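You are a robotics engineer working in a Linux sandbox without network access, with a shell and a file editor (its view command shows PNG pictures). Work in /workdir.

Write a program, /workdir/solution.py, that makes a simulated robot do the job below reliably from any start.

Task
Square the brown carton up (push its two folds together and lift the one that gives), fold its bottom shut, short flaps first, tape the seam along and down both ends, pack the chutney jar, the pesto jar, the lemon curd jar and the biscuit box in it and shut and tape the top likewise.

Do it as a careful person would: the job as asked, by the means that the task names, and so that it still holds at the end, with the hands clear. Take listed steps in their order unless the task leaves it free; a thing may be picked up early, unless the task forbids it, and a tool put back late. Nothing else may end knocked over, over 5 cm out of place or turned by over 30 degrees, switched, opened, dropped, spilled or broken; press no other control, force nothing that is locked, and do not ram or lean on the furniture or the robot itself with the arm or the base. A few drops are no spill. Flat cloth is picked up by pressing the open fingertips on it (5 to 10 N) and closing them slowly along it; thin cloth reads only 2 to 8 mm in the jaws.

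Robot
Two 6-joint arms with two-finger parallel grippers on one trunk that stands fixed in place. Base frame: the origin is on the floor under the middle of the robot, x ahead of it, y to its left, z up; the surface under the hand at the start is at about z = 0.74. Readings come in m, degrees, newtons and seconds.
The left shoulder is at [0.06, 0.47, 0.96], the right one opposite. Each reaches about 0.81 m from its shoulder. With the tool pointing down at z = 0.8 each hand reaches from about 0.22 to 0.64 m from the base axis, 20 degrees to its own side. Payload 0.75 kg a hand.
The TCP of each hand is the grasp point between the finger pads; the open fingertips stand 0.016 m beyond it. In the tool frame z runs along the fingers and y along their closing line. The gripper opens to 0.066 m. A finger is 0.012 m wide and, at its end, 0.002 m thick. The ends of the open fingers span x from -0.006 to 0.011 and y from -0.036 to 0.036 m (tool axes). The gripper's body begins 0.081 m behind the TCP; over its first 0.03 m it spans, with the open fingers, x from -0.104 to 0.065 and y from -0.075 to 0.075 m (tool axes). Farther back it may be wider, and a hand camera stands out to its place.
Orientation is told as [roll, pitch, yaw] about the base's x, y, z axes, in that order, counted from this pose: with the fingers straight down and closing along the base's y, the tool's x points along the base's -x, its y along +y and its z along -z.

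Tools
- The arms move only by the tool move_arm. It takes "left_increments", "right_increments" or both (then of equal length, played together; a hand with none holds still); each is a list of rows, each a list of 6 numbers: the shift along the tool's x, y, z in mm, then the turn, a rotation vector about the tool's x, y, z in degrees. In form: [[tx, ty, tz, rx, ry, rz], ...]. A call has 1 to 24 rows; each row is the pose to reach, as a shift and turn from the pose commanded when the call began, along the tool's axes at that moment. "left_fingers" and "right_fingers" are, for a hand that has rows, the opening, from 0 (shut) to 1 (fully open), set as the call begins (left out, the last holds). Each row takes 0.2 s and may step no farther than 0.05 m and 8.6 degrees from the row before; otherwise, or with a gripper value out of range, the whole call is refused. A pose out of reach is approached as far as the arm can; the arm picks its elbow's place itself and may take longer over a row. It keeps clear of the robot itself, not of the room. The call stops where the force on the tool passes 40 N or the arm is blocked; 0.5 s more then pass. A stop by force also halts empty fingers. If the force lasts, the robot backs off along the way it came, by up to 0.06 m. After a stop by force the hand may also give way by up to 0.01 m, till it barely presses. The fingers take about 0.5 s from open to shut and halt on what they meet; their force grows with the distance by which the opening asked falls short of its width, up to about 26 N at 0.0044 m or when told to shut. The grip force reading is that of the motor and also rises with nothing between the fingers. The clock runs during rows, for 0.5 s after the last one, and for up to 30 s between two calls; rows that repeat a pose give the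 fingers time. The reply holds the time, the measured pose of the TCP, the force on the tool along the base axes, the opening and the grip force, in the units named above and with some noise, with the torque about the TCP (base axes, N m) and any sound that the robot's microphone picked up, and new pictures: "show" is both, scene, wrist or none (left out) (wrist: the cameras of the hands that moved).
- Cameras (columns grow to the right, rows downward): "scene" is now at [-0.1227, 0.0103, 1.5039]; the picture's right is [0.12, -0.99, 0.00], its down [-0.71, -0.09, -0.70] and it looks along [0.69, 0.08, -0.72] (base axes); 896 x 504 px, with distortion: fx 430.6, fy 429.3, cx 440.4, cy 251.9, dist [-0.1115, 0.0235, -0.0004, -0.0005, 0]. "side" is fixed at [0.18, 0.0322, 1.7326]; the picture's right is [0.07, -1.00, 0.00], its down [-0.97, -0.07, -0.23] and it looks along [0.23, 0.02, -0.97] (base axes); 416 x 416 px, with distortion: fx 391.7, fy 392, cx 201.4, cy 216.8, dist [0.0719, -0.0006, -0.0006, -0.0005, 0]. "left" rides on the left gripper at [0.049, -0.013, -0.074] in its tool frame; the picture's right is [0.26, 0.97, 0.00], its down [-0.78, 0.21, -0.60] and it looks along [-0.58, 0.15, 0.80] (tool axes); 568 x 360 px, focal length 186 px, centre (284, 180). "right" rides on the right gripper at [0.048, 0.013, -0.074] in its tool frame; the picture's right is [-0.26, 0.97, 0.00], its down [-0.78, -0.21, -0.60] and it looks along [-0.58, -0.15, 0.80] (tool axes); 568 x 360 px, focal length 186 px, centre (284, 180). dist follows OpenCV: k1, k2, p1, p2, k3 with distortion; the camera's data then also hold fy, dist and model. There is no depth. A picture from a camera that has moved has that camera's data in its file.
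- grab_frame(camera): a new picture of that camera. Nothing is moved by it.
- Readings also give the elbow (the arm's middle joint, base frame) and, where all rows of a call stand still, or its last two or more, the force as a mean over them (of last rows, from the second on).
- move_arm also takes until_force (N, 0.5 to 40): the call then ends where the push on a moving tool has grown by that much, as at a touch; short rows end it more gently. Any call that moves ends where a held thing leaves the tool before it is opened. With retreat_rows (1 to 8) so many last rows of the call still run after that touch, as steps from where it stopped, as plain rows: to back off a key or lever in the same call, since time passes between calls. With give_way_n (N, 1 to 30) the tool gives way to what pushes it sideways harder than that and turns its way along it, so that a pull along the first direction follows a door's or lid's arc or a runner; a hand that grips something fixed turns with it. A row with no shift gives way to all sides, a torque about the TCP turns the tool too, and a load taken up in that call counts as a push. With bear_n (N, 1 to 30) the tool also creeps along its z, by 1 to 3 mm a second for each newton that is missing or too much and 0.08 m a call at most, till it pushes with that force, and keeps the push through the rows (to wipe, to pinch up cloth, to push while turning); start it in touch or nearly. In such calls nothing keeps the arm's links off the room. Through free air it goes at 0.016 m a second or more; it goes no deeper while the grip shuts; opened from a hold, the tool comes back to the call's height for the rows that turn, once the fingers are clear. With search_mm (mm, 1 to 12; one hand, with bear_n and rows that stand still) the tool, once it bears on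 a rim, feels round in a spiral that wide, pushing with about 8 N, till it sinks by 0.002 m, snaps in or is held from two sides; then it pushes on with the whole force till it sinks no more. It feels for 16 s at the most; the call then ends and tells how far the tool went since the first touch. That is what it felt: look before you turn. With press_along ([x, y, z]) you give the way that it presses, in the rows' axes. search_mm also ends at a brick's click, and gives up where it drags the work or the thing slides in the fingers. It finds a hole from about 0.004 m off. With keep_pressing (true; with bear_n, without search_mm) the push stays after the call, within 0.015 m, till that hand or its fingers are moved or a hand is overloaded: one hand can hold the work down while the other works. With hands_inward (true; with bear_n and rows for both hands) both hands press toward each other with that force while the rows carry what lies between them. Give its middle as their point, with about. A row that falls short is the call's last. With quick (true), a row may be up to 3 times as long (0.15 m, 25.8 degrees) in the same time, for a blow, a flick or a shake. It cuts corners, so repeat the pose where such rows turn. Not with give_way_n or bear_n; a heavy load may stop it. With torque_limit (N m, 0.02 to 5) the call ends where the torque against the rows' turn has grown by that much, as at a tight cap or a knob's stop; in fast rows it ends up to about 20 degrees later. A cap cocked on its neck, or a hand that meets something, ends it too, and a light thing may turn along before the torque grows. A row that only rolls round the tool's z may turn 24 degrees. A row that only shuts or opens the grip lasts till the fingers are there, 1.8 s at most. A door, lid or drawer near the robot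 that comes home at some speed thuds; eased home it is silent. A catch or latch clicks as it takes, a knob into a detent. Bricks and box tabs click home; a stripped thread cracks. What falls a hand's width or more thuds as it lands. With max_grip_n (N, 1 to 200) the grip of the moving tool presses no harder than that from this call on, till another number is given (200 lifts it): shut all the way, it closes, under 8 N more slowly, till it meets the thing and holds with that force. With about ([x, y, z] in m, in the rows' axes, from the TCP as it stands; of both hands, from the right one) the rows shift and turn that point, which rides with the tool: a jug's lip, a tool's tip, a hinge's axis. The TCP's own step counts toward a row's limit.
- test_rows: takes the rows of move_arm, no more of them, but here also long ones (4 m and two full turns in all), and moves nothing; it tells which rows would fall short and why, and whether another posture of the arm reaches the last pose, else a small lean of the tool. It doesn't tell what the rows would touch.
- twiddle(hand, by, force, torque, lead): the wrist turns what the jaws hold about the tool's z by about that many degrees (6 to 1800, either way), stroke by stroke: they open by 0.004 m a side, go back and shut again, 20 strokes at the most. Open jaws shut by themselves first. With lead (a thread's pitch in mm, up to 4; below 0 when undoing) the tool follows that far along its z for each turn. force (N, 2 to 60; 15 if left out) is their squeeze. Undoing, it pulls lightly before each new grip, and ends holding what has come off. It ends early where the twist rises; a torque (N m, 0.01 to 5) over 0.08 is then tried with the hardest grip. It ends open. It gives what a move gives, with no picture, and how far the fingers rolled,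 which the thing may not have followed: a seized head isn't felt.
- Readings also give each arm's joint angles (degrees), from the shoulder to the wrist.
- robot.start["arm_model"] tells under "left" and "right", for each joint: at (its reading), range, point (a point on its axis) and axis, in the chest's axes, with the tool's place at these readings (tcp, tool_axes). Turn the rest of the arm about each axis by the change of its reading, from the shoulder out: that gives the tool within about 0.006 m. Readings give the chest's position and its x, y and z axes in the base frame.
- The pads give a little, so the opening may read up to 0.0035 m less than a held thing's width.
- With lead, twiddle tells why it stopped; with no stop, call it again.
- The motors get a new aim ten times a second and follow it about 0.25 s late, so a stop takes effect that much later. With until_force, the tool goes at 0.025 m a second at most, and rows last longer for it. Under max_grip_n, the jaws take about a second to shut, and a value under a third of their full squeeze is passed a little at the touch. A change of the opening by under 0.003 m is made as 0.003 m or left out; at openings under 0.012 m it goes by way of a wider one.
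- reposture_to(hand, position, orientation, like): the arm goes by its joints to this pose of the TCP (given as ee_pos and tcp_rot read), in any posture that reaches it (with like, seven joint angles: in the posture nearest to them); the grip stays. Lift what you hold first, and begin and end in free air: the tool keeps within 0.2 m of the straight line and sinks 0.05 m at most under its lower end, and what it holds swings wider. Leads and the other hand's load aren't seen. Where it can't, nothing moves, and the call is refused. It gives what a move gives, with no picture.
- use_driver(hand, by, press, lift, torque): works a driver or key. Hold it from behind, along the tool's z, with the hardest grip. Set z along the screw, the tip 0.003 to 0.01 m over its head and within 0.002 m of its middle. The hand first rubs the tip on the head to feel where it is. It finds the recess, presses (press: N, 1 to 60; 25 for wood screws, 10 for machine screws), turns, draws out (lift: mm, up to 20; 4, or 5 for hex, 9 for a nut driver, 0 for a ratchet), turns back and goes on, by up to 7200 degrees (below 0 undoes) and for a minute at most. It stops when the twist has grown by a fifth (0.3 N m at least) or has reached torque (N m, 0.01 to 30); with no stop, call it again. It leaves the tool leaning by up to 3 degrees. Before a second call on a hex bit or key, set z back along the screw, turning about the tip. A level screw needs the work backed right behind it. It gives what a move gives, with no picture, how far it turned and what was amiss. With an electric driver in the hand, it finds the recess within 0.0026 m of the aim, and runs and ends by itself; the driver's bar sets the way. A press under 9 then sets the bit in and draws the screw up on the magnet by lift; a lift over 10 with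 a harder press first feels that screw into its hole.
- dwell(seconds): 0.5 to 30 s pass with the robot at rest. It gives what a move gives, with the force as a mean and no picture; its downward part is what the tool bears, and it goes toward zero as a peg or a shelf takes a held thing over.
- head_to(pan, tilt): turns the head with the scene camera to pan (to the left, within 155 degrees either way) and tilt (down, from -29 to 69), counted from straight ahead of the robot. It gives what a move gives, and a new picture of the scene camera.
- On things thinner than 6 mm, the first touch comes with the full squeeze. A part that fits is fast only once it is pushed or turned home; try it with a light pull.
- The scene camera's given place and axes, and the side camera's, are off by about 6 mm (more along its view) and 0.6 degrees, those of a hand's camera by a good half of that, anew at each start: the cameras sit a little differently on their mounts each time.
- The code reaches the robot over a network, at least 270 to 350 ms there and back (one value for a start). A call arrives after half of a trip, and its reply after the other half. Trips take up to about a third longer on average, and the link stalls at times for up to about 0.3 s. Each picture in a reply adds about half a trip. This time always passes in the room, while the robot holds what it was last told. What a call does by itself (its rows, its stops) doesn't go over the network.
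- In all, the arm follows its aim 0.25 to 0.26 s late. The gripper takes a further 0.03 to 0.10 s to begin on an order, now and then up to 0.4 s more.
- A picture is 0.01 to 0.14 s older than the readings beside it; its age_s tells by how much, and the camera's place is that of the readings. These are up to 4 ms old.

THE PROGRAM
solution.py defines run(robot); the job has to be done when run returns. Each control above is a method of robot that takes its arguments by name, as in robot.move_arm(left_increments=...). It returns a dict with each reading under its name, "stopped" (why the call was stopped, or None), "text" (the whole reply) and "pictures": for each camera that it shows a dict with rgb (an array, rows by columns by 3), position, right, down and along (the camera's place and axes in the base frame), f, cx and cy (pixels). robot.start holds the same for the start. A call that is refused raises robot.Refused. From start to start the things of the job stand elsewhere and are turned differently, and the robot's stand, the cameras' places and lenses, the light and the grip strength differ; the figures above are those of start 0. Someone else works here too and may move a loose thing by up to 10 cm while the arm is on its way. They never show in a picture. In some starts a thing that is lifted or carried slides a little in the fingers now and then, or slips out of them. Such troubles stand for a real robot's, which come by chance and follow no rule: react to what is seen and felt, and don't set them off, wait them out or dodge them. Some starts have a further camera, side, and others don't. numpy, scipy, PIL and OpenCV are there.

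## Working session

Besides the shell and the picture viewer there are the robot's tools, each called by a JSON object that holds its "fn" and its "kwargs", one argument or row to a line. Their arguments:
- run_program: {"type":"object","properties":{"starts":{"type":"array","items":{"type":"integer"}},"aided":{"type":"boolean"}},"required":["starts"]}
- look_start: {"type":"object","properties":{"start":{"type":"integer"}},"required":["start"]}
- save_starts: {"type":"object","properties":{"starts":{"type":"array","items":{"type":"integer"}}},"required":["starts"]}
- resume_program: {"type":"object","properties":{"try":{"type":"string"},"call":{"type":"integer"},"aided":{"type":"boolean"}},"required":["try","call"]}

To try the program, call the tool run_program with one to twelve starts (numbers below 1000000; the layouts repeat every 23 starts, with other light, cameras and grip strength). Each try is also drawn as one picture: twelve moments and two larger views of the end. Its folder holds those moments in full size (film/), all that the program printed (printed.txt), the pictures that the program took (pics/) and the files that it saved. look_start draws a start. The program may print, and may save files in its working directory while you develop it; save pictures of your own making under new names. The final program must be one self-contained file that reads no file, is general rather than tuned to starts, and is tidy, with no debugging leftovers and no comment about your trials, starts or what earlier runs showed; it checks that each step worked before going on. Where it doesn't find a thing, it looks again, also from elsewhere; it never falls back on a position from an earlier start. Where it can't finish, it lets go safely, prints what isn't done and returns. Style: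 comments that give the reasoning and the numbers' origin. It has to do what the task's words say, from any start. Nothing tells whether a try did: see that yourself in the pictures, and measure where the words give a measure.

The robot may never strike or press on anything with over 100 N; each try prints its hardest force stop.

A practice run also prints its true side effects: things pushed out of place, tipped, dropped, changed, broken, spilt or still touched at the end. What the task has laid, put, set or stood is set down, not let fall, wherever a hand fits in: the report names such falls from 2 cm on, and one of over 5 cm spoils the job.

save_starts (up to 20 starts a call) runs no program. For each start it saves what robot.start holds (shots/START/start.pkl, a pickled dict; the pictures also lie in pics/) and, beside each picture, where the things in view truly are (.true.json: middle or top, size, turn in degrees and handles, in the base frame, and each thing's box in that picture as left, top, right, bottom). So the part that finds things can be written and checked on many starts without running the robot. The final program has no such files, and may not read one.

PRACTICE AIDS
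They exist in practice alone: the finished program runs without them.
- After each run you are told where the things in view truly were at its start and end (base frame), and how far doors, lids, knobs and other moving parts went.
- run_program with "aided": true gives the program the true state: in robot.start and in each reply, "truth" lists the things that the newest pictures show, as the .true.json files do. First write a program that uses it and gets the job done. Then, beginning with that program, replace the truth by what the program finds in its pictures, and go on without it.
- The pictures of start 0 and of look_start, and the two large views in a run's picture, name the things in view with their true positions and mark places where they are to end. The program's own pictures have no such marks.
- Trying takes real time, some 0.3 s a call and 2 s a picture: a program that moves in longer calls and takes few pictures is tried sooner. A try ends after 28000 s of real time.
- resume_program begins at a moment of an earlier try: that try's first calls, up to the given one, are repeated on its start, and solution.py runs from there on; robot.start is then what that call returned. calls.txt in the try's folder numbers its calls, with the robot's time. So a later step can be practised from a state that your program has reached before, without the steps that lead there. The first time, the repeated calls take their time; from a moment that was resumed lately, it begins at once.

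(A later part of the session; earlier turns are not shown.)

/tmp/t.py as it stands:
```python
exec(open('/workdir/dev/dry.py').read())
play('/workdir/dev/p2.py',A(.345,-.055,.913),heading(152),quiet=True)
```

```bash
cd /workdir && cat dev/dry.py dev/t.py dev/vis.py; cat old/d_flaps.py
```

```text
import glob,os
for f in sorted(glob.glob('/workdir/src/*.py')): exec(open(f).read())
np.set_printoptions(precision=3,suppress=True,linewidth=200)
A=vec
def jp(q): return ' '.join('%5.0f'%x for x in q) if q is not None else 'none'
def dry(arm,q,poses,show=3):
    cur=arm.chain(q)[2]; k=0; worst=(999,999,0)
    for p in poses:
        n=int(max(np.linalg.norm(p[0]-cur[0])/.03,np.linalg.norm(rotvec(cur[1].T@p[1]))/6))+1
        for s in between(cur,p,n):
            q2=arm.nearest(s,q)
            if q2 is None: print('unreachable',s[0]); return None
            worst=(min(worst[0],room(q2)),min(worst[1],abs(q2[4])),max(worst[2],np.abs(q2-q).max())); q=q2; k+=1
            if show and k%show==0: print('  ',jp(q),s[0])
        cur=p
    print('end',jp(q),'room %.0f minq5 %.0f maxstep %.0f'%worst); return q
def low(arm,q):
    p,R=arm.chain(q)[2]
    pts=[A(0,y,.016) for y in(-.036,.036)]+[A(x,y,z) for x,y,z in((0,.075,-.085),(0,-.075,-.085),(-.104,0,-.085),(-.104,0,-.125),(.065,0,-.08))]
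    P=np.array([p+R@t for t in pts]); return P[P[:,2].argmin()]
def jdry(arm,q0,q1):
    for t in np.linspace(0,1,7): q=q0+(q1-q0)*t; print('  ',jp(q),arm.chain(q)[2][0],'low',low(arm,q))
R=Arm('right');L=Arm('left')
def _box(x,y,z,d=.012):
    g=[np.linspace(a,b,int(abs(b-a)/d)+2) for a,b in(x,y,z)]; P=np.stack(np.meshgrid(*g,indexing='ij'),-1).reshape(-1,3)
    return P[np.any([np.isclose(P[:,i],e) for i,r in enumerate((x,y,z)) for e in r],0)]
def handpts(arm): return np.vstack([_box((-.023,.023),(-.075,.075),(-.111,-.081)),_box((-.104,-.04),(-.022,.022),(-.13,-.085)),_box((.037,.065),(.013*arm.sign-.013,.013*arm.sign+.013),(-.088,-.06)),_box((-.035,.035),(-.035,.035),(-.22,-.111))])
HP={R:handpts(R),L:handpts(L)}
OBST={}
GAP={R:.066,L:.066}
def fingerpts(g):
    P=[]
    for z in np.linspace(.016,-.081,12):
        t=(.016-z)/.075; w=.002+.03*min(t*1.2,1); x=.006+.014*min(t,1)
        P+=[(i,sg*(g/2+j),z) for sg in(1,-1) for i in(-x,0,x) for j in np.linspace(0,w,4)]
    return np.array(P)
def gunpts():
    P=[(e,n,z) for e in np.linspace(-.153,-.033,12) for n in(-.03,-.006) for z in(-.012,.012)]
    P+=[(.04+.051*np.cos(t),.0115+.051*np.sin(t),z) for t in np.linspace(0,6.28,24) for z in(-.025,0,.025)]
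    if os.environ.get('ROLLER'): P+=[(.141+.012*np.cos(t),-.0505+.012*np.sin(t),z) for t in np.linspace(0,6.28,8) for z in(-.025,0,.025)]
    return (np.array(P)-(.141,-.0505,0))@G.T+ROLLER
def clear(arm,q):
    p,Rm=arm.chain(q)[2]; P=p+HP[arm]@Rm.T; o={}
    if arm.nose[0]>.05: P=np.vstack([P,p+gunpts()@Rm.T])
    for n,(c,ax,h) in OBST.items():
        d=np.abs((P-c)@ax)-h; o[n]=(np.linalg.norm(np.maximum(d,0),axis=1)+np.minimum(d.max(1),0)).min()
    return o,np.vstack([P,p+fingerpts(GAP[arm])@Rm.T])
def carton_obst(M,a,up=.078):
    ax=np.column_stack([a,np.cross(Z,a),Z]); top=M[2]+up
    OBST['box']=(A(M[0],M[1],(top+.74)/2),ax,A(.104,.079,(top-.74)/2))
OBST['plat']=(A(0,0,.6),np.eye(3),A(.2,.6,.225))
class Fake(Body):
    """Plays a routine offline and reports the joints."""
    def __init__(s,ql,qr,quiet=False):
        s.left,s.right=s.arms=L,R; s.quiet=quiet; s.worst={}; s.T={}; s.n=0
        for a,q in((L,ql),(R,qr)): a.joints=A(*q); a.pose=a.chain(a.joints)[2]; a.gap=.0035; a.force=np.zeros(3); a.take_stock()
        s.tr={L:[],R:[]}
        for a in s.arms:
            def aim(pose,fade=True,a=a,f=Arm.aim):
                q0=a.goal_joints; r=f(a,pose,fade); s.tr[a].append((a.goal_joints,np.abs(a.goal_joints-q0).max())); return r
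            a.aim=aim
    def send(s,rows,fingers=None,**o):
        from scipy.spatial import cKDTree
        for a,f in (fingers or {}).items(): GAP[a]=.066*f
        n=max(len(s.tr[a]) for a in s.arms); cl={a:{} for a in s.arms}; hh=9
        for i in range(n):
            PP=[]
            for a in s.arms:
                o,P=clear(a,s.tr[a][min(i,len(s.tr[a])-1)][0] if s.tr[a] else a.goal_joints); PP.append(P)
                for k,v in o.items(): cl[a][k]=min(v,cl[a].get(k,9))
            hh=min(hh,cKDTree(PP[0]).query(PP[1])[0].min())
        for a in rows:
            a.pose=a.goal; a.joints=a.goal_joints; a.sent=rows[a][-1]; t=s.tr[a]; s.tr[a]=[]
            if not t: continue
            w=min(room(q) for q,_ in t),min(abs(q[4]) for q,_ in t),max(d for _,d in t),min(np.hypot(*(a.chain(q)[1]-a.shoulder)[:2]) for q,_ in t),min(low(a,q)[2] for q,_ in t)
            bad=w[0]<8 or w[1]<20 or w[2]>17 or w[3]<.14 or hh<.012 or min(cl[a].values())<.008
            if (bad or not s.quiet) and len(t)>1: print(a.name[0],jp(a.joints),a.tips,'room %.0f q5 %.0f step %.0f rad %.2f low %.3f'%w,'hh %.3f'%hh,*['%s %.3f'%kv for kv in cl[a].items() if kv[1]<.03],'<<<<' if bad else '')
    def call(s,*a,**k): return {}
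    def feel(s,ways,*a,**k): return list(ways)
    def st(s,*a,**k): pass
    def ang(s,*a,**k): pass
    def mark(s,*a,**k): pass
    def grab(s,*a,**k): pass
def dump(*a): pass
log=print
def fake_from(run,n,quiet=False):
    import pickle
    H=pickle.load(open(glob.glob('/workdir/runs/%s*/hist.pkl'%run)[0],'rb')); st=pickle.loads(H[n])
    b=Fake(st['left']['goal_joints'],st['right']['goal_joints'],quiet); b.T=st['T']; b.extra=st['extra']; GAP[L]=st['left']['gap']; GAP[R]=st['right']['gap']; return b
def play(f,M=None,a=None,quiet=False):
    """dry-run an experiment file; M,a override the truth's carton pose."""
    import re
    src=open(f).read(); m=re.search(r'resume=\("(\d+)",(\d+)\)',src); g=globals()
    h=open('/workdir/dev/hooks.py').read(); exec(h[h.index('def flat_frame'):].replace('def dump','def dump_'),g); exec(open('/workdir/dev/gun0.py').read(),g); g['gun']=g['gunat']=lambda *a,**k:0*Z
    if M is not None:
        def flap(b,n):
            s=np.cross(Z,a); o={'left':-a,'right':a,'back':s,'front':-s}[n.split()[0]]
            return M+o*(.1017 if abs(o@a)>.5 else .0767)+Z*.004*(abs(o@a)<.5),o,0
        g['flap']=flap
    g['BB']=fake_from(m[1],int(m[2]),quiet)
    try: carton_obst(*g['frame'](g['BB'],os.environ.get('W','bottom'))[:2],float(os.environ.get('UP',.078)))
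    except Exception as e: print('no carton',e)
    exec(re.sub(r'Body\(robot,resume=\("\d+",\d+\)\)','BB',src),g); g['run'](None)
def scan(tag,arm,poses):
    q=None; o=[]
    for p in poses:
        q2=(arm.postures(p) or [None])[0] if q is None else arm.nearest(p,q)
        o.append(jp(q2)); q=q2 if q2 is not None else q
    print(tag,arm.name[0],' |'.join(o))
import sys
exec(open('/workdir/dev/dry.py').read())
v=[a for a in sys.argv[2:] if ',' in a]
k={}
if v: x=[float(t) for t in v[0].split(',')]; k=dict(M=A(*x[:3]),a=heading(x[3]))
play(sys.argv[1],quiet='v' not in sys.argv[2:],**k)
import glob,pickle,json,sys,time
for f in sorted(glob.glob('/workdir/src/*.py')): exec(open(f).read())
np.set_printoptions(precision=1,suppress=True,linewidth=200)
A=vec
def loadpic(f):
    c=json.load(open(f[:-4]+'.json')); c['rgb']=cv2.imread(f)[:,:,::-1].copy(); return c
def true_carton(T,top=False):
    """Carton from the truth; frame: X = u (front wall left->right), Z toward the bottom flaps (or the top ones)."""
    g=lambda n:T.get('brown carton '+n)
    c=T['brown carton']; new=c.get('at',0)
    fresh=lambda n:g(n) is not None and g(n).get('at',0)>=new-1
    w=[n for n in('left wall','back wall','right wall') if fresh(n)] or ['left wall']
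    up=unit(A(*g(w[0])['axis'])); corner=g(w[0])['now']; corner=180-corner if w[0]=='back wall' else corner
    for n,sg in(('back bottom',1),('front top',1),('back top',-1),('front bottom',-1)):
        if fresh(n+' flap'): a=A(*g(n+' flap')['axis'])*sg; break
    else: a=heading(c['yaw'])
    a=unit(a-(a@up)*up); ax=np.column_stack([a,np.cross(up,a),up])
    ang=lambda e:[(g(n+' '+e+' flap') or {}).get('now',0) for n in('right','left','back','front')]
    C=Carton(np.zeros(3),ax,corner,ang('bottom'),ang('top')); C.centre=A(*c['centre'])-C.wall(LEFT)[0]
    if top:
        C=Carton(C.centre,ax*(-1,1,-1),180-corner,C.lower[[1,0,2,3]],C.upper[[1,0,2,3]])
    return C
def draw(v,C,scale=2,crop=None,reach=6):
    im=cv2.resize(v.rgb.clip(0,255).astype(np.uint8),None,fx=scale,fy=scale,interpolation=cv2.INTER_CUBIC)
    w,l,px,n=v.outline(C.boards())
    if len(w):
        d,c,_=v.edges(px,n,reach)
        for p,nn,dd,cc in zip(px,n,d,c):
            q=tuple(((p+.5)*scale).astype(int).tolist()); cv2.circle(im,q,1,(0,0,255) if cc>.3 else (255,0,0),-1)
            if cc>.3 and abs(dd)>1: cv2.line(im,q,tuple(((p+nn*dd+.5)*scale).astype(int).tolist()),(0,255,0))
    if crop: im=im[crop[1]*scale:crop[3]*scale,crop[0]*scale:crop[2]*scale]
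    return im
def sheet(ims,cols=3,f='/workdir/v/m.png'):
    h=max(i.shape[0] for i in ims); w=max(i.shape[1] for i in ims); W=np.zeros((h*((len(ims)+cols-1)//cols),w*cols,3),np.uint8)
    for k,i in enumerate(ims): W[k//cols*h:k//cols*h+i.shape[0],k%cols*w:k%cols*w+i.shape[1]]=i
    cv2.imwrite(f,W[:,:,::-1])
def campose(v,C,sig=(.02,8),reaches=(36,30,20,12,8,5,4,3,3)):
    """free camera pose against a known carton; returns twist (m, deg) about the camera, information, rms"""
    B=C.boards(); x=np.zeros(6); P0=np.diag(1/np.repeat(sig,3)**2.); base=v.pose; h=np.repeat((1e-4,.02),3)
    pose=lambda x:(base[0]+x[:3],spin(x[3:])@base[1])
    for reach in reaches:
        v.pose=pose(x); w,l,px,n=v.outline(B); d,c,_=v.edges(px,n,reach); P=board_points(B,w,l)
        J=np.array([((v.project(P,pose(x+e))-px)*n).sum(1)/e.sum() for e in np.diag(h)]).T; dx=np.zeros(6)
        for s in (reach,reach/2,reach/4,reach/6):
            r=d-J@dx; W=c/(1+(r/s)**2)/max(s,.5)**2/4; H=J.T@(J*W[:,None]); dx=np.linalg.solve(H+P0,J.T@(W*d)-P0@x)
        x=x+dx
    v.pose=pose(x); k=c>.3
    return x,H,np.median(np.abs(r[k])),k.sum(),(np.abs(r[k])>1.5).mean()
def flat_truth(T):
    i=T['brown carton inside']; u=heading(i['yaw']); v=np.cross(Z,u); o=A(*i['top'])+v*.0445+u*.075; o[2]=.7464
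    return Carton(o,np.column_stack([u,Z,np.cross(u,Z)]),2.0)


# ----------------------------------------------------------------------------
# Folding the flaps.  A flap is given by the middle of its crease and the direction out of the box.
# ----------------------------------------------------------------------------
OPENING = 0.066


def on_flap(crease, outward, angle, radius):
    """A point of a flap that stands `angle` degrees inward from upright."""
    return crease + turn(np.cross(outward, Z), angle) @ Z * radius


def nip(crease, outward, side, angle, tilt, radius=0.034):
    """The hand that pinches a flap, its tips `radius` from the point `crease`.

    It leans by `tilt` in the flap's plane toward `side`, where its camera is.
    """
    flap = turn(np.cross(outward, Z), angle) @ Z
    s, c = np.sin(np.radians(tilt)), np.cos(np.radians(tilt))
    return tips_at(crease + flap * radius, tool_axes(-flap * c - side * s, side * c - flap * s))


def bend_flap(body, arm, hold, angles):
    """Bend a flap in a pinch, `hold(angle)` being the hand's pose: a push would shove the light carton."""
    point, axes = hold(angles[0])
    body.move({arm: (point - axes[:, 2] * 0.055, axes)}, fingers={arm: 0.8})
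    body.place({arm: (point, axes)}, step=0.015)
    body.grip({arm: 0})
    body.st('pinched',[arm]); body.ang()
    for start, end in zip(angles, angles[1:]):
        body.move({arm: [hold(angle) for angle in np.linspace(start, end, 5)[1:]]}, step=0.01, swing=4)
        body.st('bent',[arm]); body.ang()
    body.grip({arm: 0.7})
    body.move({arm: arm.shifted(-arm.goal[1][:, 2] * 0.055)})
    body.ang('left')


def prod(crease, outward, angle, lean, back, radius=0.056):
    """The shut hand with its tips on a flap, leaning away from the box."""
    return tips_at(on_flap(crease, outward, angle, radius) + turn(np.cross(outward, Z), angle) @ outward * 0.004,
                   tool_axes(turn(np.cross(outward, Z), -lean) @ -Z, back))
```

```bash
cd /workdir && for f in q3 q4 q5 r6; do echo "#### $f"; cat dev/$f.py; done
```

```text
#### q3
def run(robot):
    b=Body(robot,resume=("069",76)); L,R=b.arms
    for x, y, yaw, corner, spreads in (
            (0.32, -0.10, -135, 60, (5, 5)), (0.33, -0.07, -155, 90, (20, 5)), (0.33, -0.06, -170, 115, (40, 5)),
            (0.33, -0.06, -175, 148, (52, 5)), (0.33, -0.06, -175, 122, (30, 5)), (0.32, -0.05, -172, 104, (-8, 6))):
        b.move(long_flaps(b, vec(x, y, RIM + 0.02), heading(yaw), corner, spreads), step=0.01, swing=4)
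        b.st(corner); b.ang()
    b.grip({L:.7}); b.move({L: L.shifted(Z*.05+Y*.03)}); b.travel({L:PARKED}); b.ang()
    b.move({R:long_flaps(b,vec(.345,-.06,RIM+.014),heading(-212),102)[R]},step=.01,swing=4); b.ang('moved')
    b.feel({R:-Z},.02,lag=.002,step=.003)
    b.grip({R:.7}); b.move({R: R.shifted(Z*.055)}); b.ang('S0')
    for n in ('left bottom','right bottom'):
        p,o,now=flap(b,n); s=np.cross(Z,o); s=s*np.sign(-s[1])
        bend_flap(b,R,lambda g: nip(p-s*.015,o,s,g,15),(now,42,25))
    b.mark('S1')
    M,a,s=frame(b); N=M+a*.1017; F=M-a*.1017
    down=turn(Z,-4)@tool_axes(-Z,s)
    def right(g,r): return tips_at(on_flap(F,-a,g,r)+Z*.002+a*.0345+s*.015,down)
    def left(g,r=.05): return tips_at(on_flap(N,a,g,r)+turn(np.cross(a,Z),g)@a*.005,leaning(-a,40))
    b.move({R:(right(5,.058)[0]+Z*.045,down)},fingers={R:1,L:0})
    b.travel({L:L.postures((left(0,.06)[0]+Z*.03+a*.01,left(0)[1]))[0]})
    b.place({L:left(8),R:right(8,.058)},step=.015); b.st(); b.ang()
    for g,r in ((25,.058),(45,.058),(60,.058),(75,.058),(88,.058)):
        b.move({L:left(min(g*1.2,96)),R:right(g,r)},step=.01,push={L:-turn(np.cross(a,Z),g)@a*4,R:turn(np.cross(-a,Z),g)@a*4}); b.st(g); b.ang()
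    for k in range(5):
        hs=[h for h in b.arms if h.tips[2]>M[2]+.006]
        if not hs: break
        b.move({h:h.shifted(-Z*.005) for h in hs}); b.st('down'); b.ang()
    b.grab('right'); b.mark('S2')
#### q4
def run(robot):
    b=Body(robot,resume=("071",148)); L,R=b.arms
    M,a,s=frame(b); Lc=M-s*.0767+Z*.004; Rc=M+s*.0767+Z*.004
    def left(g,r=.063,l=78): return tips_at(on_flap(Lc,-s,g,r)+turn(np.cross(-s,Z),g)@-s*.004,tool_axes(s*np.sin(np.radians(l))-Z*np.cos(np.radians(l)),a))
    b.move({R:R.shifted(-Z*.003)},push={R:-Z*5})
    b.move({L:L.shifted(Y*.12+Z*.04)})
    b.travel({L:PARKED})
    b.travel({L:L.postures((left(-35)[0]+Z*.04-s*.03,left(0)[1]))[0]})
    b.place({L:left(-32)}); b.ang()
    for g in (-5,5,15,25,35,44,52):
        b.move({L:left(g)},step=.01,push={L:turn(np.cross(-s,Z),g)@s*3}); b.st(g); b.ang()
    if b.T['brown carton front bottom flap']['now']<35: return
    b.move({R:R.shifted(Z*.1+s*.02)},push={R:0*Z}); b.ang('off')
    for g in (62,75,90,97):
        b.move({L:left(g,l=max(50,130-g))},step=.01,push={L:turn(np.cross(-s,Z),g)@s*4}); b.st(g); b.ang()
#### q5
def run(robot):
    b=Body(robot,resume=("074",179)); L,R=b.arms
    M,a,s=frame(b); Lc=M-s*.0767+Z*.004; Rc=M+s*.0767+Z*.004
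    b.move({L:L.shifted(-Z*.003)},push={L:-Z*7})
    def right(g,l,r=.06,off=-.03):
        ax=turn(s,-12)@turn(a,-l)@tool_axes(-Z,a)
        return tips_at(on_flap(Rc+a*off,s,g,r)+turn(np.cross(s,Z),g)@s*.004,ax)
    b.move({R:R.shifted(s*.07+Z*.02)},fingers={R:0})
    b.travel({R:R.postures((right(-14,30)[0]+Z*.05,right(0,30)[1]))[0]})
    b.place({R:right(-14,30)},step=.015)
    for g,f in ((3,4),(12,7),(20,7),(30,5),(45,4),(60,4),(75,4),(90,4),(94,7)):
        b.move({R:right(g,30)},step=.01,push={R:turn(np.cross(s,Z),g)@-s*f}); b.st(g); b.ang()
    M,a,s=frame(b); Lc=M-s*.0767+Z*.004
    b.move({L:[L.shifted(Z*.03-s*.005),L.shifted(Z*.07-s*.04)]},push={L:0*Z},step=.012); b.ang('off')
    ax=turn(a,12)@leaning(-a,35)
    def left(g,r=.047,ax=ax):
        y=ax[:,1]*np.sign(ax[:,1]@s)
        return tips_at(on_flap(Lc+a*.062,-s,g,r)+turn(np.cross(-s,Z),g)@-s*.005+y*.034,ax)
    b.move({L:L.shifted(Z*.03+a*.04)},fingers={L:1})
    b.travel({L:L.postures((left(25,.055)[0]+Z*.03,ax))[0]})
    b.place({L:left(28,.055)},step=.015); b.ang()
    for g,r in ((50,.052),(70,.048),(88,.044)):
        b.move({L:left(g,r)},step=.01,push={L:-Z*3}); b.st(g); b.ang()
    b.move({L:left(96,.042,leaning(-a,35))},step=.01,push={L:-Z*9}); b.st(g); b.ang()
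    b.move({R:R.shifted(Z*.1+s*.05)},push={R:0*Z}); b.ang('held')
#### r6
def slide(b,h,target,tries=5):
    for _ in range(tries):
        e=flat(target-h.tips)
        if np.linalg.norm(e)<.0015: break
        b.move({h:h.shifted(e*.9)},step=.008)
    b.move({h:h.shifted(-flat(h.lag)*.7)})
def run(robot):
    b=Body(robot,resume=("094",522)); L,R=b.arms
    M,a,s=frame(b,'top'); N=M+a*.1017; F=M-a*.1017
    down=turn(Z,-4)@tool_axes(-Z,s)
    def right(g,r): return tips_at(on_flap(F,-a,g,r)+Z*.002+a*.0345+s*.015,down)
    def left(g,r=.05): return tips_at(on_flap(N,a,g,r)+turn(np.cross(a,Z),g)@a*.005,leaning(-a,np.interp(g,(-25,30),(65,40))))
    b.travel({R:R.postures((right(-42,.066)[0]+Z*.05,down))[0]},fingers={R:1,L:0})
    b.travel({L:L.postures((left(-45,.07)[0]+Z*.06+a*.01,left(-45)[1]))[0]})
    b.place({L:left(-45,.07),R:right(-42,.066)},step=.015); b.st(); b.ang(); b.grab('left','right')
    for g,r in ((-15,.058),(5,.058),(25,.058),(45,.058),(60,.058),(75,.058),(88,.058)):
        b.move({L:left(min(max(g,g*1.2),96),np.interp(g,(-15,30),(.06,.05))),R:right(g,r)},step=.01,push={L:-turn(np.cross(a,Z),g)@a*3,R:turn(np.cross(-a,Z),g)@a*3}); b.st(g); b.ang()
    for k in range(5):
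        hs=[h for h in b.arms if h.tips[2]>M[2]+.006]
        if not hs or not robot: break
        b.move({h:h.shifted(-Z*.004) for h in hs}); b.st('down'); b.ang()
    b.grab('right'); b.mark('S2')
    M,a,s=frame(b,'top')
    slide(b,R,M+s*.018); b.st('slid'); b.ang(); b.grab('right')
    b.move({L:[L.shifted(Z*.03+a*.02),L.shifted(Z*.11+a*.08)]},push={L:0*Z}); b.st('straddle'); b.ang(); b.grab('right')
    M,a,s=frame(b,'top'); Lc=M-s*.0767+Z*.004; Rc=M+s*.0767+Z*.004
    def left(g,r=.063,l=78): return tips_at(on_flap(Lc,-s,g,r)+turn(np.cross(-s,Z),g)@-s*.004,tool_axes(s*np.sin(np.radians(l))-Z*np.cos(np.radians(l)),a))
    b.move({R:R.shifted(-Z*.003)},push={R:-Z*5})
    b.move({L:L.shifted(Y*.12+Z*.04)})
    b.travel({L:PARKED})
    b.travel({L:L.postures((left(-50)[0]+Z*.05-s*.03,left(0)[1]))[0]})
    b.place({L:left(-48,.07)}); b.ang(); b.grab('left')
    for g in (-20,-5,5,15,25,35,44,52):
        b.move({L:left(g)},step=.01,push={L:turn(np.cross(-s,Z),g)@s*3}); b.st(g); b.ang()
    if robot and b.T['brown carton front top flap']['now']<35: return
    b.move({R:R.shifted(Z*.1+s*.02)},push={R:0*Z}); b.ang('off')
    for g in (62,75,90,97):
        b.move({L:left(g,l=max(50,130-g))},step=.01,push={L:turn(np.cross(-s,Z),g)@s*4}); b.st(g); b.ang()
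    M,a,s=frame(b,'top'); Lc=M-s*.0767+Z*.004; Rc=M+s*.0767+Z*.004
    b.move({L:L.shifted(-Z*.002)},push={L:-Z*6}); b.mark('Lflat')
    def right(g,l,r=.06,off=-.03):
        ax=turn(s,-12)@turn(a,-l)@tool_axes(-Z,a)
        return tips_at(on_flap(Rc+a*off,s,g,r)+turn(np.cross(s,Z),g)@s*.004,ax)
    b.move({R:R.shifted(s*.09+Z*.02)},fingers={R:0})
    b.travel({R:R.postures((right(-45,55,.07)[0]+Z*.05,right(0,55)[1]))[0]})
    b.place({R:right(-45,55,.07)},step=.015); b.grab('right')
    for g,f,l in ((-15,3,50),(3,4,40),(20,4,30),(45,4,30),(60,4,30),(75,4,30),(90,4,30),(94,6,30)):
        b.move({R:right(g,l)},step=.01,push={R:turn(np.cross(s,Z),g)@-s*f}); b.st(g); b.ang()
    M,a,s=frame(b,'top'); Lc=M-s*.0767+Z*.004
    b.move({L:[L.shifted(Z*.03-s*.005),L.shifted(Z*.07-s*.04)]},push={L:0*Z},step=.012); b.ang('off')
    ax=turn(a,12)@leaning(-a,35)
    def left(g,r=.047,ax=ax):
        y=ax[:,1]*np.sign(ax[:,1]@s)
        return tips_at(on_flap(Lc+a*.062,-s,g,r)+turn(np.cross(-s,Z),g)@-s*.005+y*.034,ax)
    b.move({L:L.shifted(Z*.03+a*.04)},fingers={L:1})
    b.travel({L:L.postures((left(25,.055)[0]+Z*.03,ax))[0]})
    b.place({L:left(28,.055)},step=.015); b.ang(); b.grab('left')
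    for g,r in ((50,.052),(70,.048),(88,.044)):
        b.move({L:left(g,r)},step=.01,push={L:-Z*3}); b.st(g); b.ang()
    b.move({L:left(96,.042,leaning(-a,35))},step=.01,push={L:-Z*9}); b.st(g); b.ang()
    b.move({R:R.shifted(Z*.1+s*.05)},push={R:0*Z}); b.ang('held')
```

```bash
cd /workdir && for f in q6 q8 r1 r7 r8 r2 r4 r5; do echo "#### $f"; cat dev/$f.py; done
```

```text
#### q6
def run(robot):
    b=Body(robot,resume=("075",219)); L,R=b.arms
    M,a,s=frame(b); c=A(.528,-.489,.769); e=heading(-14); n=np.cross(Z,e)
    g=c-e*.048-n*.018
    def hand(t): return tool_axes(e*np.sin(np.radians(t))-Z*np.cos(np.radians(t)),e)
    b.move({R:R.shifted(Z*.05+s*.05)},fingers={R:1})
    b.travel({R:R.postures((g+Z*.12,hand(8)))[0]})
    b.place({R:(g+Z*.05,hand(8))}); b.grab('right')
    b.place({R:(g-Z*.003,hand(8))},step=.012); b.grip({R:0}); b.st('grip')
    b.move({R:[(g+Z*.06+e*.01,hand(8)),(g+Z*.12+e*.04,hand(8)),(g+Z*.22+e*.04,hand(8))]},step=.012); R.nose=ROLLER; gunat(b)
    top=M+Z*.006; Fw=top-a*.1035
    P=Fw-a*.04-Z*.045
    b.travel({R:R.nearest(gunpose(P-a*.05+Z*.1+s*.05,a,110),R.goal_joints)})
    b.place({R:gunpose(P,a,110)}); d=gunat(b,tag='before')
    b.extra['d']=d; Fw=Fw-d
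    b.place({R:gunpose(Fw-a*.025-Z*.045,a,110)}); gunat(b,tag='near')
    b.move({R:gunpose(Fw-a*.012-Z*.045,a,110)},step=.005,push={R:a*5},rest=3); gunat(b,tag='pressed'); b.ang(cam=None)
    b.move({R:gunpose(Fw-a*.012-Z*.0,a,110)},step=.005); gunat(b,tag='edge'); b.ang(cam=None)
    b.move({R:gunpose(Fw-a*.0085+Z*.0085,a,105)},step=.005,push={R:a*3.5-Z*3.5})
    b.move({R:gunpose(Fw+Z*.012,a,100)},step=.005,push={R:-Z*6}); gunat(b,tag='top'); b.ang(cam=None)
    b.move({R:gunpose(Fw+Z*.012+a*.04,a,100)},step=.005); gunat(b,tag='40'); b.ang(cam=None); b.grab('side','right')
    b.move({R:gunpose(Fw+Z*.012+a*.08,a,100)},step=.005); gunat(b,tag='80'); b.ang(cam=None); b.grab('side','right','left')
#### q8
def run(robot):
    b=Body(robot,resume=("077",237)); L,R=b.arms; R.nose=ROLLER
    M,a,s=frame(b); top=M+Z*.006; O=top-b.extra.get('d',0)
    def at(x,z,phi): return gunpose(O+a*x+Z*z,a,phi)
    b.move({R:at(-.104,-.05,110)},step=.005,push={R:a*5},rest=2); gunat(b,tag='pressed'); b.ang(cam=None)
    for z in (-.03,-.01,.005,.02):
        b.move({R:at(-.104,z,110)},step=.005); gunat(b,tag=z)
    b.move({R:at(-.095,.02,100)},step=.005,push={R:a*0}); gunat(b,tag='over')
    b.move({R:at(-.095,.008,100)},step=.005,push={R:-Z*4}); gunat(b,tag='down')
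    for x in (-.07,-.04,-.005):
        b.move({R:at(x,.008,100)},step=.005); gunat(b,tag=x)
    b.move({L:[L.shifted(Z*.03+a*.01),L.shifted(Z*.05+a*.05-s*.08)]},push={L:0*Z},step=.012); b.ang('left off')
    ax=tool_axes(s*np.sin(np.radians(50))-Z*np.cos(np.radians(50)),a)
    p=top-a*.05-s*.058
    b.move({L:L.shifted(-s*.08)},fingers={L:0})
    b.travel({L:L.postures((tips_at(p+Z*.04-s*.05,ax)))[0]})
    b.place({L:tips_at(p+Z*.02,ax)}); b.move({L:tips_at(p-Z*.002,ax)},step=.006,push={L:-Z*10}); b.st(); b.ang('left on')
    for x,phi in ((.03,85),(.06,65),(.09,45)):
        b.move({R:at(x,.008,phi)},step=.005,swing=3); gunat(b,tag=x)
    b.mark('top')
    b.move({R:at(.118,.008,35)},step=.005,push={R:-Z*1}); gunat(b,tag='off edge')
    b.move({R:at(.118,-.008,35)},step=.005,push={R:-Z*0}); gunat(b,tag='below')
    b.move({R:at(.104,-.008,35)},step=.005,push={R:-a*5}); gunat(b,tag='wall')
    for z in (-.03,-.05):
        b.move({R:at(.104,z,35)},step=.005); gunat(b,tag=z); b.ang(cam=None)
    b.mark('end')
#### r1
def run(robot):
    b=Body(robot,resume=("087",259)); L,R=b.arms; R.nose=ROLLER
    M,a,s=frame(b); top=M+Z*.006; O=top-b.extra.get('d',0)
    def at(x,z,phi,rho=0,y=0):
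        P=O+a*x+Z*z+s*y; p,Rm=gunpose(P,a,phi); T=turn(a,rho); return P+T@(p-P),T@Rm
    ax=leaning(s,50); p=top-a*.04-s*.058
    b.move({L:L.shifted(-s*.08)},fingers={L:1})
    b.travel({L:L.postures((tips_at(p+Z*.04-s*.05,ax)))[0]})
    b.place({L:tips_at(p+Z*.02,ax)}); b.move({L:tips_at(p,ax)},step=.006,push={L:-Z*8}); b.st(); b.ang('left on')
    b.move({R:[at(.03,.008,85),at(.06,.008,65),at(.09,.008,45,y=.005)]},step=.005,swing=3); gunat(b,tag='top')
    b.move({R:at(.118,.010,30,y=.008)},step=.005,push={R:-Z*1})
    b.move({R:at(.122,-.004,9,10,.012)},step=.005,swing=3,push={R:-Z*0}); gunat(b,tag='below')
    b.move({R:at(.096,-.008,9,10,.012)},step=.005,push={R:-a*5}); gunat(b,tag='wall'); b.ang(cam=None)
    b.move({R:at(.096,-.055,9,10,.012)},step=.005); gunat(b,tag='down'); b.ang(cam=None)
    b.move({R:at(.100,-.055,52,0,.012)},step=.005,swing=3); gunat(b,tag='cut'); b.ang(cam=None)
    b.move({R:[at(.13,-.04,50),at(.13,.05,60)]},push={R:a*0},step=.01); gunat(b,tag='off')
    b.move({R:R.shifted(s*.2)}); b.ang('away')
    b.move({L:[L.shifted(Z*.03),L.shifted(Z*.08-s*.08)]},push={L:0*Z},step=.012); b.ang('left off')
    c=A(.528,-.489,.769); e=heading(-14); n=np.cross(Z,e); g=c-e*.048-n*.018
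    def hand(t): return tool_axes(e*np.sin(np.radians(t))-Z*np.cos(np.radians(t)),e)
    b.travel({L:PARKED}); b.travel({R:R.postures((g+Z*.22+e*.04,hand(8)))[0]}); gunat(b,tag='above')
    R.nose=Z*TIP
    b.move({R:[(g+Z*.12+e*.04,hand(8)),(g+Z*.06+e*.01,hand(8)),(g,hand(8))]},step=.01); b.st('down'); gun(b,'scene')
    b.grip({R:1}); b.move({R:R.shifted(Z*.12)}); gun(b,'scene'); b.ang('gun back')
#### r7
def run(robot):
    b=Body(robot,resume=("095",626)); L,R=b.arms
    M,a,s=frame(b,'top'); t=b.T['red tape gun']; c=A(*t['centre']); e=heading(-12); n=np.cross(Z,e); log(t)
    g=c-e*.048-n*.018
    def hand(t): return tool_axes(e*np.sin(np.radians(t))-Z*np.cos(np.radians(t)),e)
    b.move({R:R.shifted(Z*.1+s*.05)},fingers={R:1})
    b.travel({R:R.postures((g+Z*.12,hand(8)))[0]})
    b.place({R:(g+Z*.05,hand(8))}); b.grab('right')
    b.place({R:(g-Z*.003,hand(8))},step=.012); b.grip({R:0}); b.st('grip')
    b.move({R:[(g+Z*.06+e*.01,hand(8)),(g+Z*.12+e*.04,hand(8)),(g+Z*.22+e*.04,hand(8))]},step=.012); R.nose=ROLLER; gunat(b); b.grab('right')
    top=M+Z*.006; O=top
    def at(x,z,phi,rho=0,y=0):
        P=O+a*x+Z*z+s*y; p,Rm=gunpose(P,a,phi); T=turn(a,rho); return P+T@(p-P),T@Rm
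    b.travel({R:R.nearest(at(-.19,.07,110,y=.05),R.goal_joints)})
    b.place({R:at(-.1435,-.045,110)}); d=gunat(b,tag='before'); b.grab('right','left'); O=top-d
    b.place({R:at(-.128,-.05,110)}); gunat(b,tag='near')
    b.move({R:at(-.104,-.05,110)},step=.005,push={R:a*5},rest=2); gunat(b,tag='pressed'); b.ang(cam=None)
    b.move({R:at(-.104,.02,110)},step=.005); gunat(b,tag='up')
    b.move({R:at(-.095,.02,100)},step=.005,push={R:a*0})
    b.move({R:at(-.095,.008,100)},step=.005,push={R:-Z*4}); gunat(b,tag='down')
    b.move({R:at(-.005,.008,100)},step=.005); gunat(b,tag='half'); b.grab('right','left')
    b.move({L:[L.shifted(Z*.03+a*.01),L.shifted(Z*.05+a*.05-s*.08)]},push={L:0*Z},step=.012); b.ang('left off')
    ax=leaning(s,50); p=top-a*.04-s*.058
    b.move({L:L.shifted(-s*.08)},fingers={L:1})
    b.travel({L:L.postures((tips_at(p+Z*.04-s*.05,ax)))[0]})
    b.place({L:tips_at(p+Z*.02,ax)}); b.grab('left'); b.move({L:tips_at(p,ax)},step=.006,push={L:-Z*8}); b.st(); b.ang('left on')
    b.move({R:[at(.03,.008,85),at(.06,.008,65),at(.09,.008,45,y=.005)]},step=.005,swing=3); gunat(b,tag='top'); b.grab('right','left')
    b.move({R:at(.118,.010,30,y=.008)},step=.005,push={R:-Z*1}); b.mark('edge')
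    if robot:
      for phi,rho in ((10,15),(10,25),(13,20),(13,25),(15,20),(15,28)):
        P=[at(.08,z,phi,rho,.012) for z in (-.01,-.02,-.03,-.04,-.05,-.06,-.07)]
        r=b.robot.test_rows(right_increments=[increment(R.sent,p) for p in P]); b.n+=1; log(phi,rho,[l[:150] for l in r['text'].split('\n')][:3])
    return
    b.move({R:at(.122,-.004,10,15,.012)},step=.005,swing=3,push={R:-Z*0}); gunat(b,tag='below')
    b.move({R:at(.096,-.008,10,15,.012)},step=.005,push={R:-a*5}); gunat(b,tag='wall'); b.ang(cam=None)
    b.move({R:at(.096,-.055,10,15,.012)},step=.005); gunat(b,tag='down'); b.ang(cam=None)
    b.move({R:at(.100,-.055,52,0,.012)},step=.005,swing=3); gunat(b,tag='cut'); b.ang(cam=None)
    b.move({R:[at(.13,-.04,50),at(.13,.05,60)]},push={R:a*0},step=.01); gunat(b,tag='off')
    b.move({R:R.shifted(s*.2+Z*.05)}); b.ang('away')
    b.move({L:[L.shifted(Z*.03),L.shifted(Z*.1-s*.08)]},push={L:0*Z},step=.012); b.ang('left off')
    b.travel({L:PARKED}); b.travel({R:R.postures((g+Z*.22+e*.04,hand(8)))[0]}); gunat(b,tag='above')
    R.nose=Z*TIP
    b.move({R:[(g+Z*.12+e*.04,hand(8)),(g+Z*.06+e*.01,hand(8)),(g,hand(8))]},step=.01); b.st('down'); gun(b,'scene')
    b.grip({R:1}); b.move({R:R.shifted(Z*.12)}); gun(b,'scene'); b.travel({R:PARKED}); b.grab('side'); b.ang('gun back')
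#### r8
def run(robot):
    b=Body(robot,resume=("096",675)); L,R=b.arms; R.nose=ROLLER
    M,a,s=frame(b,'top'); c=A(.531,-.49,.769); e=heading(-12); n=np.cross(Z,e); g=c-e*.048-n*.018
    def hand(t): return tool_axes(e*np.sin(np.radians(t))-Z*np.cos(np.radians(t)),e)
    top=M+Z*.006; O=top-A(9,9,-10)/1000
    def at(x,z,phi,rho=0,y=0):
        P=O+a*x+Z*z+s*y; p,Rm=gunpose(P,a,phi); T=turn(a,rho); return P+T@(p-P),T@Rm
    def ga(t):
        gunat(b,tag=t); T=b.T['red tape gun']; d=A(*T['handles'][0])-A(*T['centre']); log('      true phi %.1f'%(np.degrees(np.arctan2(d[2],d@a))+10.95))
    b.move({R:at(.122,-.004,14,8,.012)},step=.005,swing=3,push={R:-Z*0}); ga('below')
    b.move({R:at(.096,-.008,14,8,.012)},step=.005,push={R:-a*5}); ga('wall')
    for z in (-.02,-.026,-.032,-.038,-.044):
        b.move({R:at(.096,z,14,8,.012)},step=.005); ga(z)
    b.move({R:at(.096,-.052,16.5,8,.012)},step=.005); ga(z)
    b.move({R:at(.100,-.052,52,0,.012)},step=.005,swing=3); gunat(b,tag='cut'); b.ang(cam=None)
    b.move({R:[at(.13,-.04,50),at(.13,.05,60)]},push={R:a*0},step=.01); gunat(b,tag='off')
    b.move({R:R.shifted(s*.15+Z*.05)}); b.ang('away')
    b.move({L:[L.shifted(Z*.03),L.shifted(Z*.1-s*.08)]},push={L:0*Z},step=.012); b.ang('left off')
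    b.travel({L:PARKED}); b.travel({R:R.postures((g+Z*.22+e*.04,hand(8)))[0]}); gunat(b,tag='above')
    R.nose=Z*TIP
    b.move({R:[(g+Z*.12+e*.04,hand(8)),(g+Z*.06+e*.01,hand(8)),(g,hand(8))]},step=.01); b.st('down'); gun(b,'scene')
    b.grip({R:1}); b.move({R:R.shifted(Z*.12)}); gun(b,'scene'); b.travel({R:PARKED}); b.grab('side'); b.ang('gun back')
    b.travel({R:R.postures(tips_at(top-a*.17+Z*.04,tool_axes(-Z,-a)))[0]}); b.grab('right')
    b.move({R:tips_at(top-a*.16-Z*.03,tool_axes(-Z,-a))}); b.grab('right'); b.move({R:R.shifted(Z*.1)}); b.travel({R:PARKED})
    b.travel({L:L.postures(tips_at(top+a*.135+Z*.03,tool_axes(-Z,a)))[0]}); b.grab('left'); b.travel({L:PARKED}); b.ang('end')
#### r2
def run(robot):
    b=Body(robot,resume=("091",318)); L,R=b.arms
    def sq(ah,f): s=np.cross(Z,heading(ah)); return {L:s*f,R:-s*f}
    def old(M,ah,z,gap=0):
        a=heading(ah); s=np.cross(Z,a)
        return {R:tips_at(M+s*(.0785+gap)+Z*z,leaning(-s,76)),L:tips_at(M-s*(.0785+gap)+Z*z,leaning(s,76))}
    M=A(.36,-.07,0)
    b.move(old(M,160,.888),step=.01,swing=4,push=sq(160,7)); b.move(old(M,160,.868),step=.01); b.move(old(M,160,.87,.02),push=sq(160,0)); b.ang('moved')
    M,a,s=frame(b); M=flat(M); a0=bearing(a)
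    def hands(M,ah,th,z,lean,gap=0):
        a=heading(ah); s=np.cross(Z,a)
        return {R:tips_at(M+s*(.0785+gap)+Z*z,tool_axes(-s,turn(s,th)@a)),
                L:tips_at(M-s*(.0785+gap)+Z*z,leaning(s,lean))}
    b.move(hands(M,a0,0,.89,50,.02),fingers={R:.7}); b.mark('before')
    b.place(hands(M,a0,0,.832,50,.015)); b.ang('outside')
    b.move(hands(M,a0,0,.832,50,0),step=.006); b.move({},push=sq(a0,7),rest=2); b.st('squeeze'); b.ang()
    M1=A(.38,-.07,0)
    b.move(hands(M,a0,0,.86,52),step=.01); b.st('lift'); b.ang()
    b.move(hands(M1,170,0,.905,58),step=.01,swing=4,push=sq(170,7)); b.st('out'); b.ang()
    for t in (45,90,135,180):
        b.move(hands(M1,170,t,.905,58),step=.01,swing=6); b.st(t); b.ang()
    b.move(hands(M1,170,180,.845,50),step=.01,swing=4); b.st('over'); b.ang()
    b.move(hands(M1,170,180,.826,50),step=.006); b.st('down'); b.ang()
    b.move(hands(M1,170,180,.828,50,.02),push=sq(170,0),step=.008); b.ang('free')
    b.move(hands(M1,170,180,.96,50,.04)); b.ang('up')
#### r4
def run(robot):
    b=Body(robot,resume=("092",349)); L,R=b.arms
    M,a,s=frame(b,'top'); log(M,bearing(a))
    def H(M,ah,g,up=0):
        a=heading(ah); s=np.cross(Z,a)
        return {L:nip(M-s*.0767+a*.025+Z*(up+.004),-s,a,g,10),R:nip(M+s*.0767-a*.01+Z*(up+.004),s,a,g,-15)}
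    a0=bearing(a)
    b.move({R:R.shifted(Z*.06)},fingers={L:.8,R:.8})
    b.reposture(R,PARKED)
    b.travel({h:h.postures(p)[0] for h,p in H(M,a0,-3,.06).items()})
    b.place(H(M,a0,0,.045)); b.grab('left','right')
    b.move(H(M,a0,0),step=.015); b.grip({L:0,R:0}); b.st(); b.ang()
    M1=A(.34,-.058,M[2])
    b.move(H(M,a0,-10,.008),step=.01,swing=4); b.move(H(M1,155,-15,.008),step=.01,swing=4); b.ang('carried')
    for g in (-35,-56,-28):
        b.move(H(M1,155,g),step=.01,swing=4); b.st(g); b.ang()
    b.grip({L:.7,R:.7}); b.move({h:h.shifted(-h.goal[1][:,2]*.055) for h in b.arms}); b.ang('long')
    M,a,s=frame(b,'top') if robot else (M1,heading(155),heading(245))
    def S(g,up=0): return {L:nip(M+a*.1017+Z*up,a,-s,g,10),R:nip(M-a*.1017+s*.01+Z*up,-a,s,g,19)}
    b.move({h:h.shifted(Z*.03) for h in b.arms})
    b.travel({L:PARKED}); b.travel({R:R.postures(S(-3,.06)[R])[0]}); b.travel({L:L.postures(S(-3,.06)[L])[0]})
    b.place(S(0,.045)); b.grab('left','right')
    b.move(S(0),step=.015); b.grip({L:0,R:0}); b.st(); b.ang()
    for g in (-30,-54,-28):
        b.move(S(g),step=.01,swing=4); b.st(g); b.ang()
    b.grip({L:.7,R:.7}); b.move({h:h.shifted(-h.goal[1][:,2]*.055) for h in b.arms}); b.ang('short')
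    b.travel({L:PARKED,R:PARKED}); b.grab('side'); b.ang('spread')
#### r5
def within_reach(arm,pose,span=.592):
    p,ax=pose; out=unit(flat(p-arm.shoulder))
    for t in range(46):
        Rr=turn(np.cross(out,Z),t)@ax
        if np.linalg.norm(p-Rr[:,2]*HAND-arm.shoulder)<=span: break
    return p,Rr
SLOTS={'b':(22,-33,1,-1,-9),0:(-59,-15,-37,12,-7),1:(-21,34,-95,21,-1),2:(59,33,-93,15,9)}
HT={'j':.069,'b':.06}; WD={'j':.052,'b':.045}
def slot(M,a,kind,x,up=0):
    W=turn(Z,bearing(a)); Ri=W@turn(Z,x[2])@turn(X,x[4])
    o=flat(M)+W@A(x[0],x[1],0)/1000+Z*(.748+up+WD[kind]/2*abs(np.sin(np.radians(x[4]))))
    return tips_at(o+Ri@Z*(HT[kind]-.018),Ri@leaning(-X,x[3]))
def item(b,n):
    t=b.T[n]; log('    ',n,t['centre'],t['yaw'],t['tilt'],'old' if t['at']<b.n-1 else '')
def run(robot):
    b=Body(robot,resume=("093",394)); L,R=b.arms
    M,a,s=frame(b,'top'); log(list(b.T))
    names=[n for k in('biscuit','lemon','pesto','chutney') for n in b.T if k in n and 'size' in b.T[n]]
    spare=flat(A(*b.T[names[1]]['centre'])); j=0
    b.grip({L:1})
    for n in names:
        t=b.T[n]; kind='b' if 'biscuit' in n else 'j'; x=SLOTS['b' if kind=='b' else j]; j+=kind=='j'
        g=flat(A(*t['centre']))+Z*(.744+HT[kind]-.018); out=unit(flat(g-L.shoulder))
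        if kind=='b': out=heading(bearing(out)+wrap(t['yaw']+90-bearing(out),180))
        want=tips_at(g,leaning(out,x[3])); tilt=x[3]
        def ok(p): return np.linalg.norm(p[0]+Z*.03-p[1][:,2]*HAND-L.shoulder)<.596
        while not ok(tips_at(g,leaning(out,tilt))): tilt+=1
        P=tips_at(g,leaning(out,tilt)); log(n,'tilt',tilt,x[3])
        b.travel({L:L.postures(within_reach(L,(P[0]-P[1][:,2]*.05+Z*.09,P[1])))[0]},fingers={L:1}); b.grab('left')
        b.place({L:(P[0]-P[1][:,2]*.045,P[1])}); b.grab('left')
        b.move({L:P},step=.012); b.grab('left'); b.grip({L:0},max_grip_n=12 if kind=='b' else 200); b.st('grip',[L]); b.grab('left'); item(b,n)
        if tilt>x[3]+6:
            g=spare+Z*g[2]; out=unit(flat(g-L.shoulder))
            b.move({L:[L.shifted(Z*.02),tips_at(g+Z*.02,leaning(out,tilt))]},step=.02); b.move({L:tips_at(g,leaning(out,tilt))},step=.008)
            b.grip({L:1}); b.place({L:tips_at(g,leaning(out,x[3]))},swing=4); b.grip({L:0}); b.st('regrip',[L]); b.grab('left'); item(b,n)
        b.move({L:[within_reach(L,L.shifted(Z*.04)),within_reach(L,L.shifted(Z*.1-out*.03))]},step=.015); b.st('lifted',[L])
        S=slot(M,a,kind,x); near=unit(flat(L.shoulder-M))
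        b.move({L:[within_reach(L,(flat(M)+near*.22+Z*1.0,L.goal[1])),within_reach(L,(flat(M)+near*.08+Z*1.0,S[1]))]},step=.02)
        b.move({L:within_reach(L,(flat(M*.3+S[0]*.7)+Z*.95,S[1]))},step=.015)
        b.place({L:within_reach(L,slot(M,a,kind,x,.085),.598)},step=.012); b.st('over',[L]); b.grab('left'); item(b,n); b.ang()
        b.move({L:slot(M,a,kind,x,.012)},step=.01); b.st('low',[L]); b.grab('left'); item(b,n)
        b.feel({L:-Z},.024,lag=.003,step=.004); b.st('down',[L]); b.ang(); item(b,n)
        b.grip({L:min(1,(WD[kind]+.009)/.066)}); b.grab('left'); item(b,n)
        b.move({L:[L.shifted(Z*.02-L.goal[1][:,2]*.02),within_reach(L,(flat(M*.5+S[0]*.5)+Z*.94,S[1])),within_reach(L,(flat(M)+near*.08+Z*.97,S[1]))]},step=.012); b.grab('left'); b.ang('out'); item(b,n)
        if robot: M,a,s=frame(b,'top')
    b.travel({L:PARKED}); b.grab('side'); b.ang('packed')
    for n in names: item(b,n)
```

```bash
cd /workdir && ls runs/098_start0 runs/098_start0/pics | head -50; head -12 runs/098_start0/calls.txt | cut -c1-150; cat L; cat dev/mont.py; df -h /workdir | tail -1; cat dev/an23.py
```

```text
runs/098_start0:
cal.pkl
calls.txt
film
film.png
log.txt
pics
printed.txt
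solution.py

runs/098_start0/pics:
000_left.json
000_left.png
000_right.json
000_right.png
000_scene.json
000_scene.png
000_side.json
000_side.png
006_scene.json
006_scene.png
007_scene.json
007_scene.png
010_left.json
010_left.png
014_left.json
014_left.png
018_left.json
018_left.png
021_left.json
021_left.png
025_left.json
025_left.png
028_left.json
028_left.png
032_left.json
032_left.png
035_left.json
035_left.png
039_left.json
039_left.png
042_left.json
042_left.png
046_left.json
046_left.png
050_left.json
050_left.png
053_left.json
053_left.png
057_left.json
1 0.9 s reposture_to
2 2.0 s reposture_to
3 3.6 s reposture_to
4 5.1 s reposture_to
5 6.6 s head_to
6 7.1 s grab_frame
7 10.3 s reposture_to
8 11.7 s dwell
9 12.1 s grab_frame
10 13.7 s move_arm
11 15.2 s move_arm
12 15.6 s grab_frame
#!/bin/bash
d=$(ls -dt /workdir/runs/*/ | head -1); [ -n "$1" ] && d=$(ls -d /workdir/runs/$1*/|head -1); echo $d $(date +%H:%M); cut -c1-${W:-190} $d/log.txt
#!/usr/bin/env python3
"""mont.py RUN PATTERN [scale] [cols] [crop l,t,r,b] [slice a:b] -> v/m.png"""
import sys,glob,os
from PIL import Image,ImageDraw
run=sys.argv[1]
if run=='last': run=sorted(glob.glob('/workdir/runs/*'),key=os.path.getmtime)[-1]
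elif not os.path.isdir(run): run=glob.glob('/workdir/runs/'+run+'*')[0]
fs=[]
for p in sys.argv[2].split(','): fs+=glob.glob(run+'/pics/*'+p+'*.png') if '/' not in p else glob.glob(run+'/'+p+'*.png')
fs=sorted(set(fs))
sc=float(sys.argv[3]) if len(sys.argv)>3 else 1
cols=int(sys.argv[4]) if len(sys.argv)>4 else 3
crop=tuple(map(int,sys.argv[5].split(','))) if len(sys.argv)>5 and sys.argv[5]!='-' else None
if len(sys.argv)>6: fs=eval('fs['+sys.argv[6]+']')
ims=[]
for f in fs:
    im=Image.open(f).convert('RGB')
    if crop and ('scene' in f or 'film' in f or len(sys.argv[2].split(','))==1): im=im.crop(crop)
    im=im.resize((int(im.width*sc),int(im.height*sc)),Image.LANCZOS); ImageDraw.Draw(im).text((3,3),os.path.basename(f)[:-4],fill=(0,0,255)); ims.append(im)
w=max(i.width for i in ims);h=max(i.height for i in ims)
W=Image.new('RGB',(w*min(cols,len(ims)),h*((len(ims)+cols-1)//cols)))
for k,i in enumerate(ims): W.paste(i,(k%cols*w,k//cols*h))
W.save('/workdir/v/m.png'); print(run,len(ims),W.size)
/dev/vda        252G  2.9G   79G   4% /
exec(open('/workdir/dev/vis.py').read())
class J(Job):
    def __init__(s): pass
class B: left,right=arms=Arm('left'),Arm('right')
np.set_printoptions(precision=3); ims=[]; out={}
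for s in range(23):
    v=View(loadpic(glob.glob(f'shots/{s}/pics/*_scene.png')[0]),'scene'); j=J(); j.body=B; j.eyes=Eyes(None)
    j.edge=find_table_edge(v); j.tray=find_tray(v); j.gun=find_gun(v,A(.48,-.47,0),.35); sight_flat(j,v); t=time.time(); o,u=squaring_place(j); ob=j.obstacles(); out[s]=(j.edge,j.tray,j.gun,flat_frame(j.carton),(o,u))
    tube=lying(o+u*.02+np.cross(Z,u)*.02,u,28)
    print(s,o[:2],round(bearing(u)),'foot %.3f'%distance(footprint(o,u),ob),np.array([leeway(a,p,ob) for a,p in (*beside_folds(B,o,u,.018,0).items(),(B.right,roof_grasp(tube,0,0,24)))]),j.free_place(.08,.355,-.07,.03)[:2],j.free_place(.06,.34,-.055,.015)[:2],'%.1f'%(time.time()-t))
pickle.dump(out,open('v/layouts.pkl','wb'))
```

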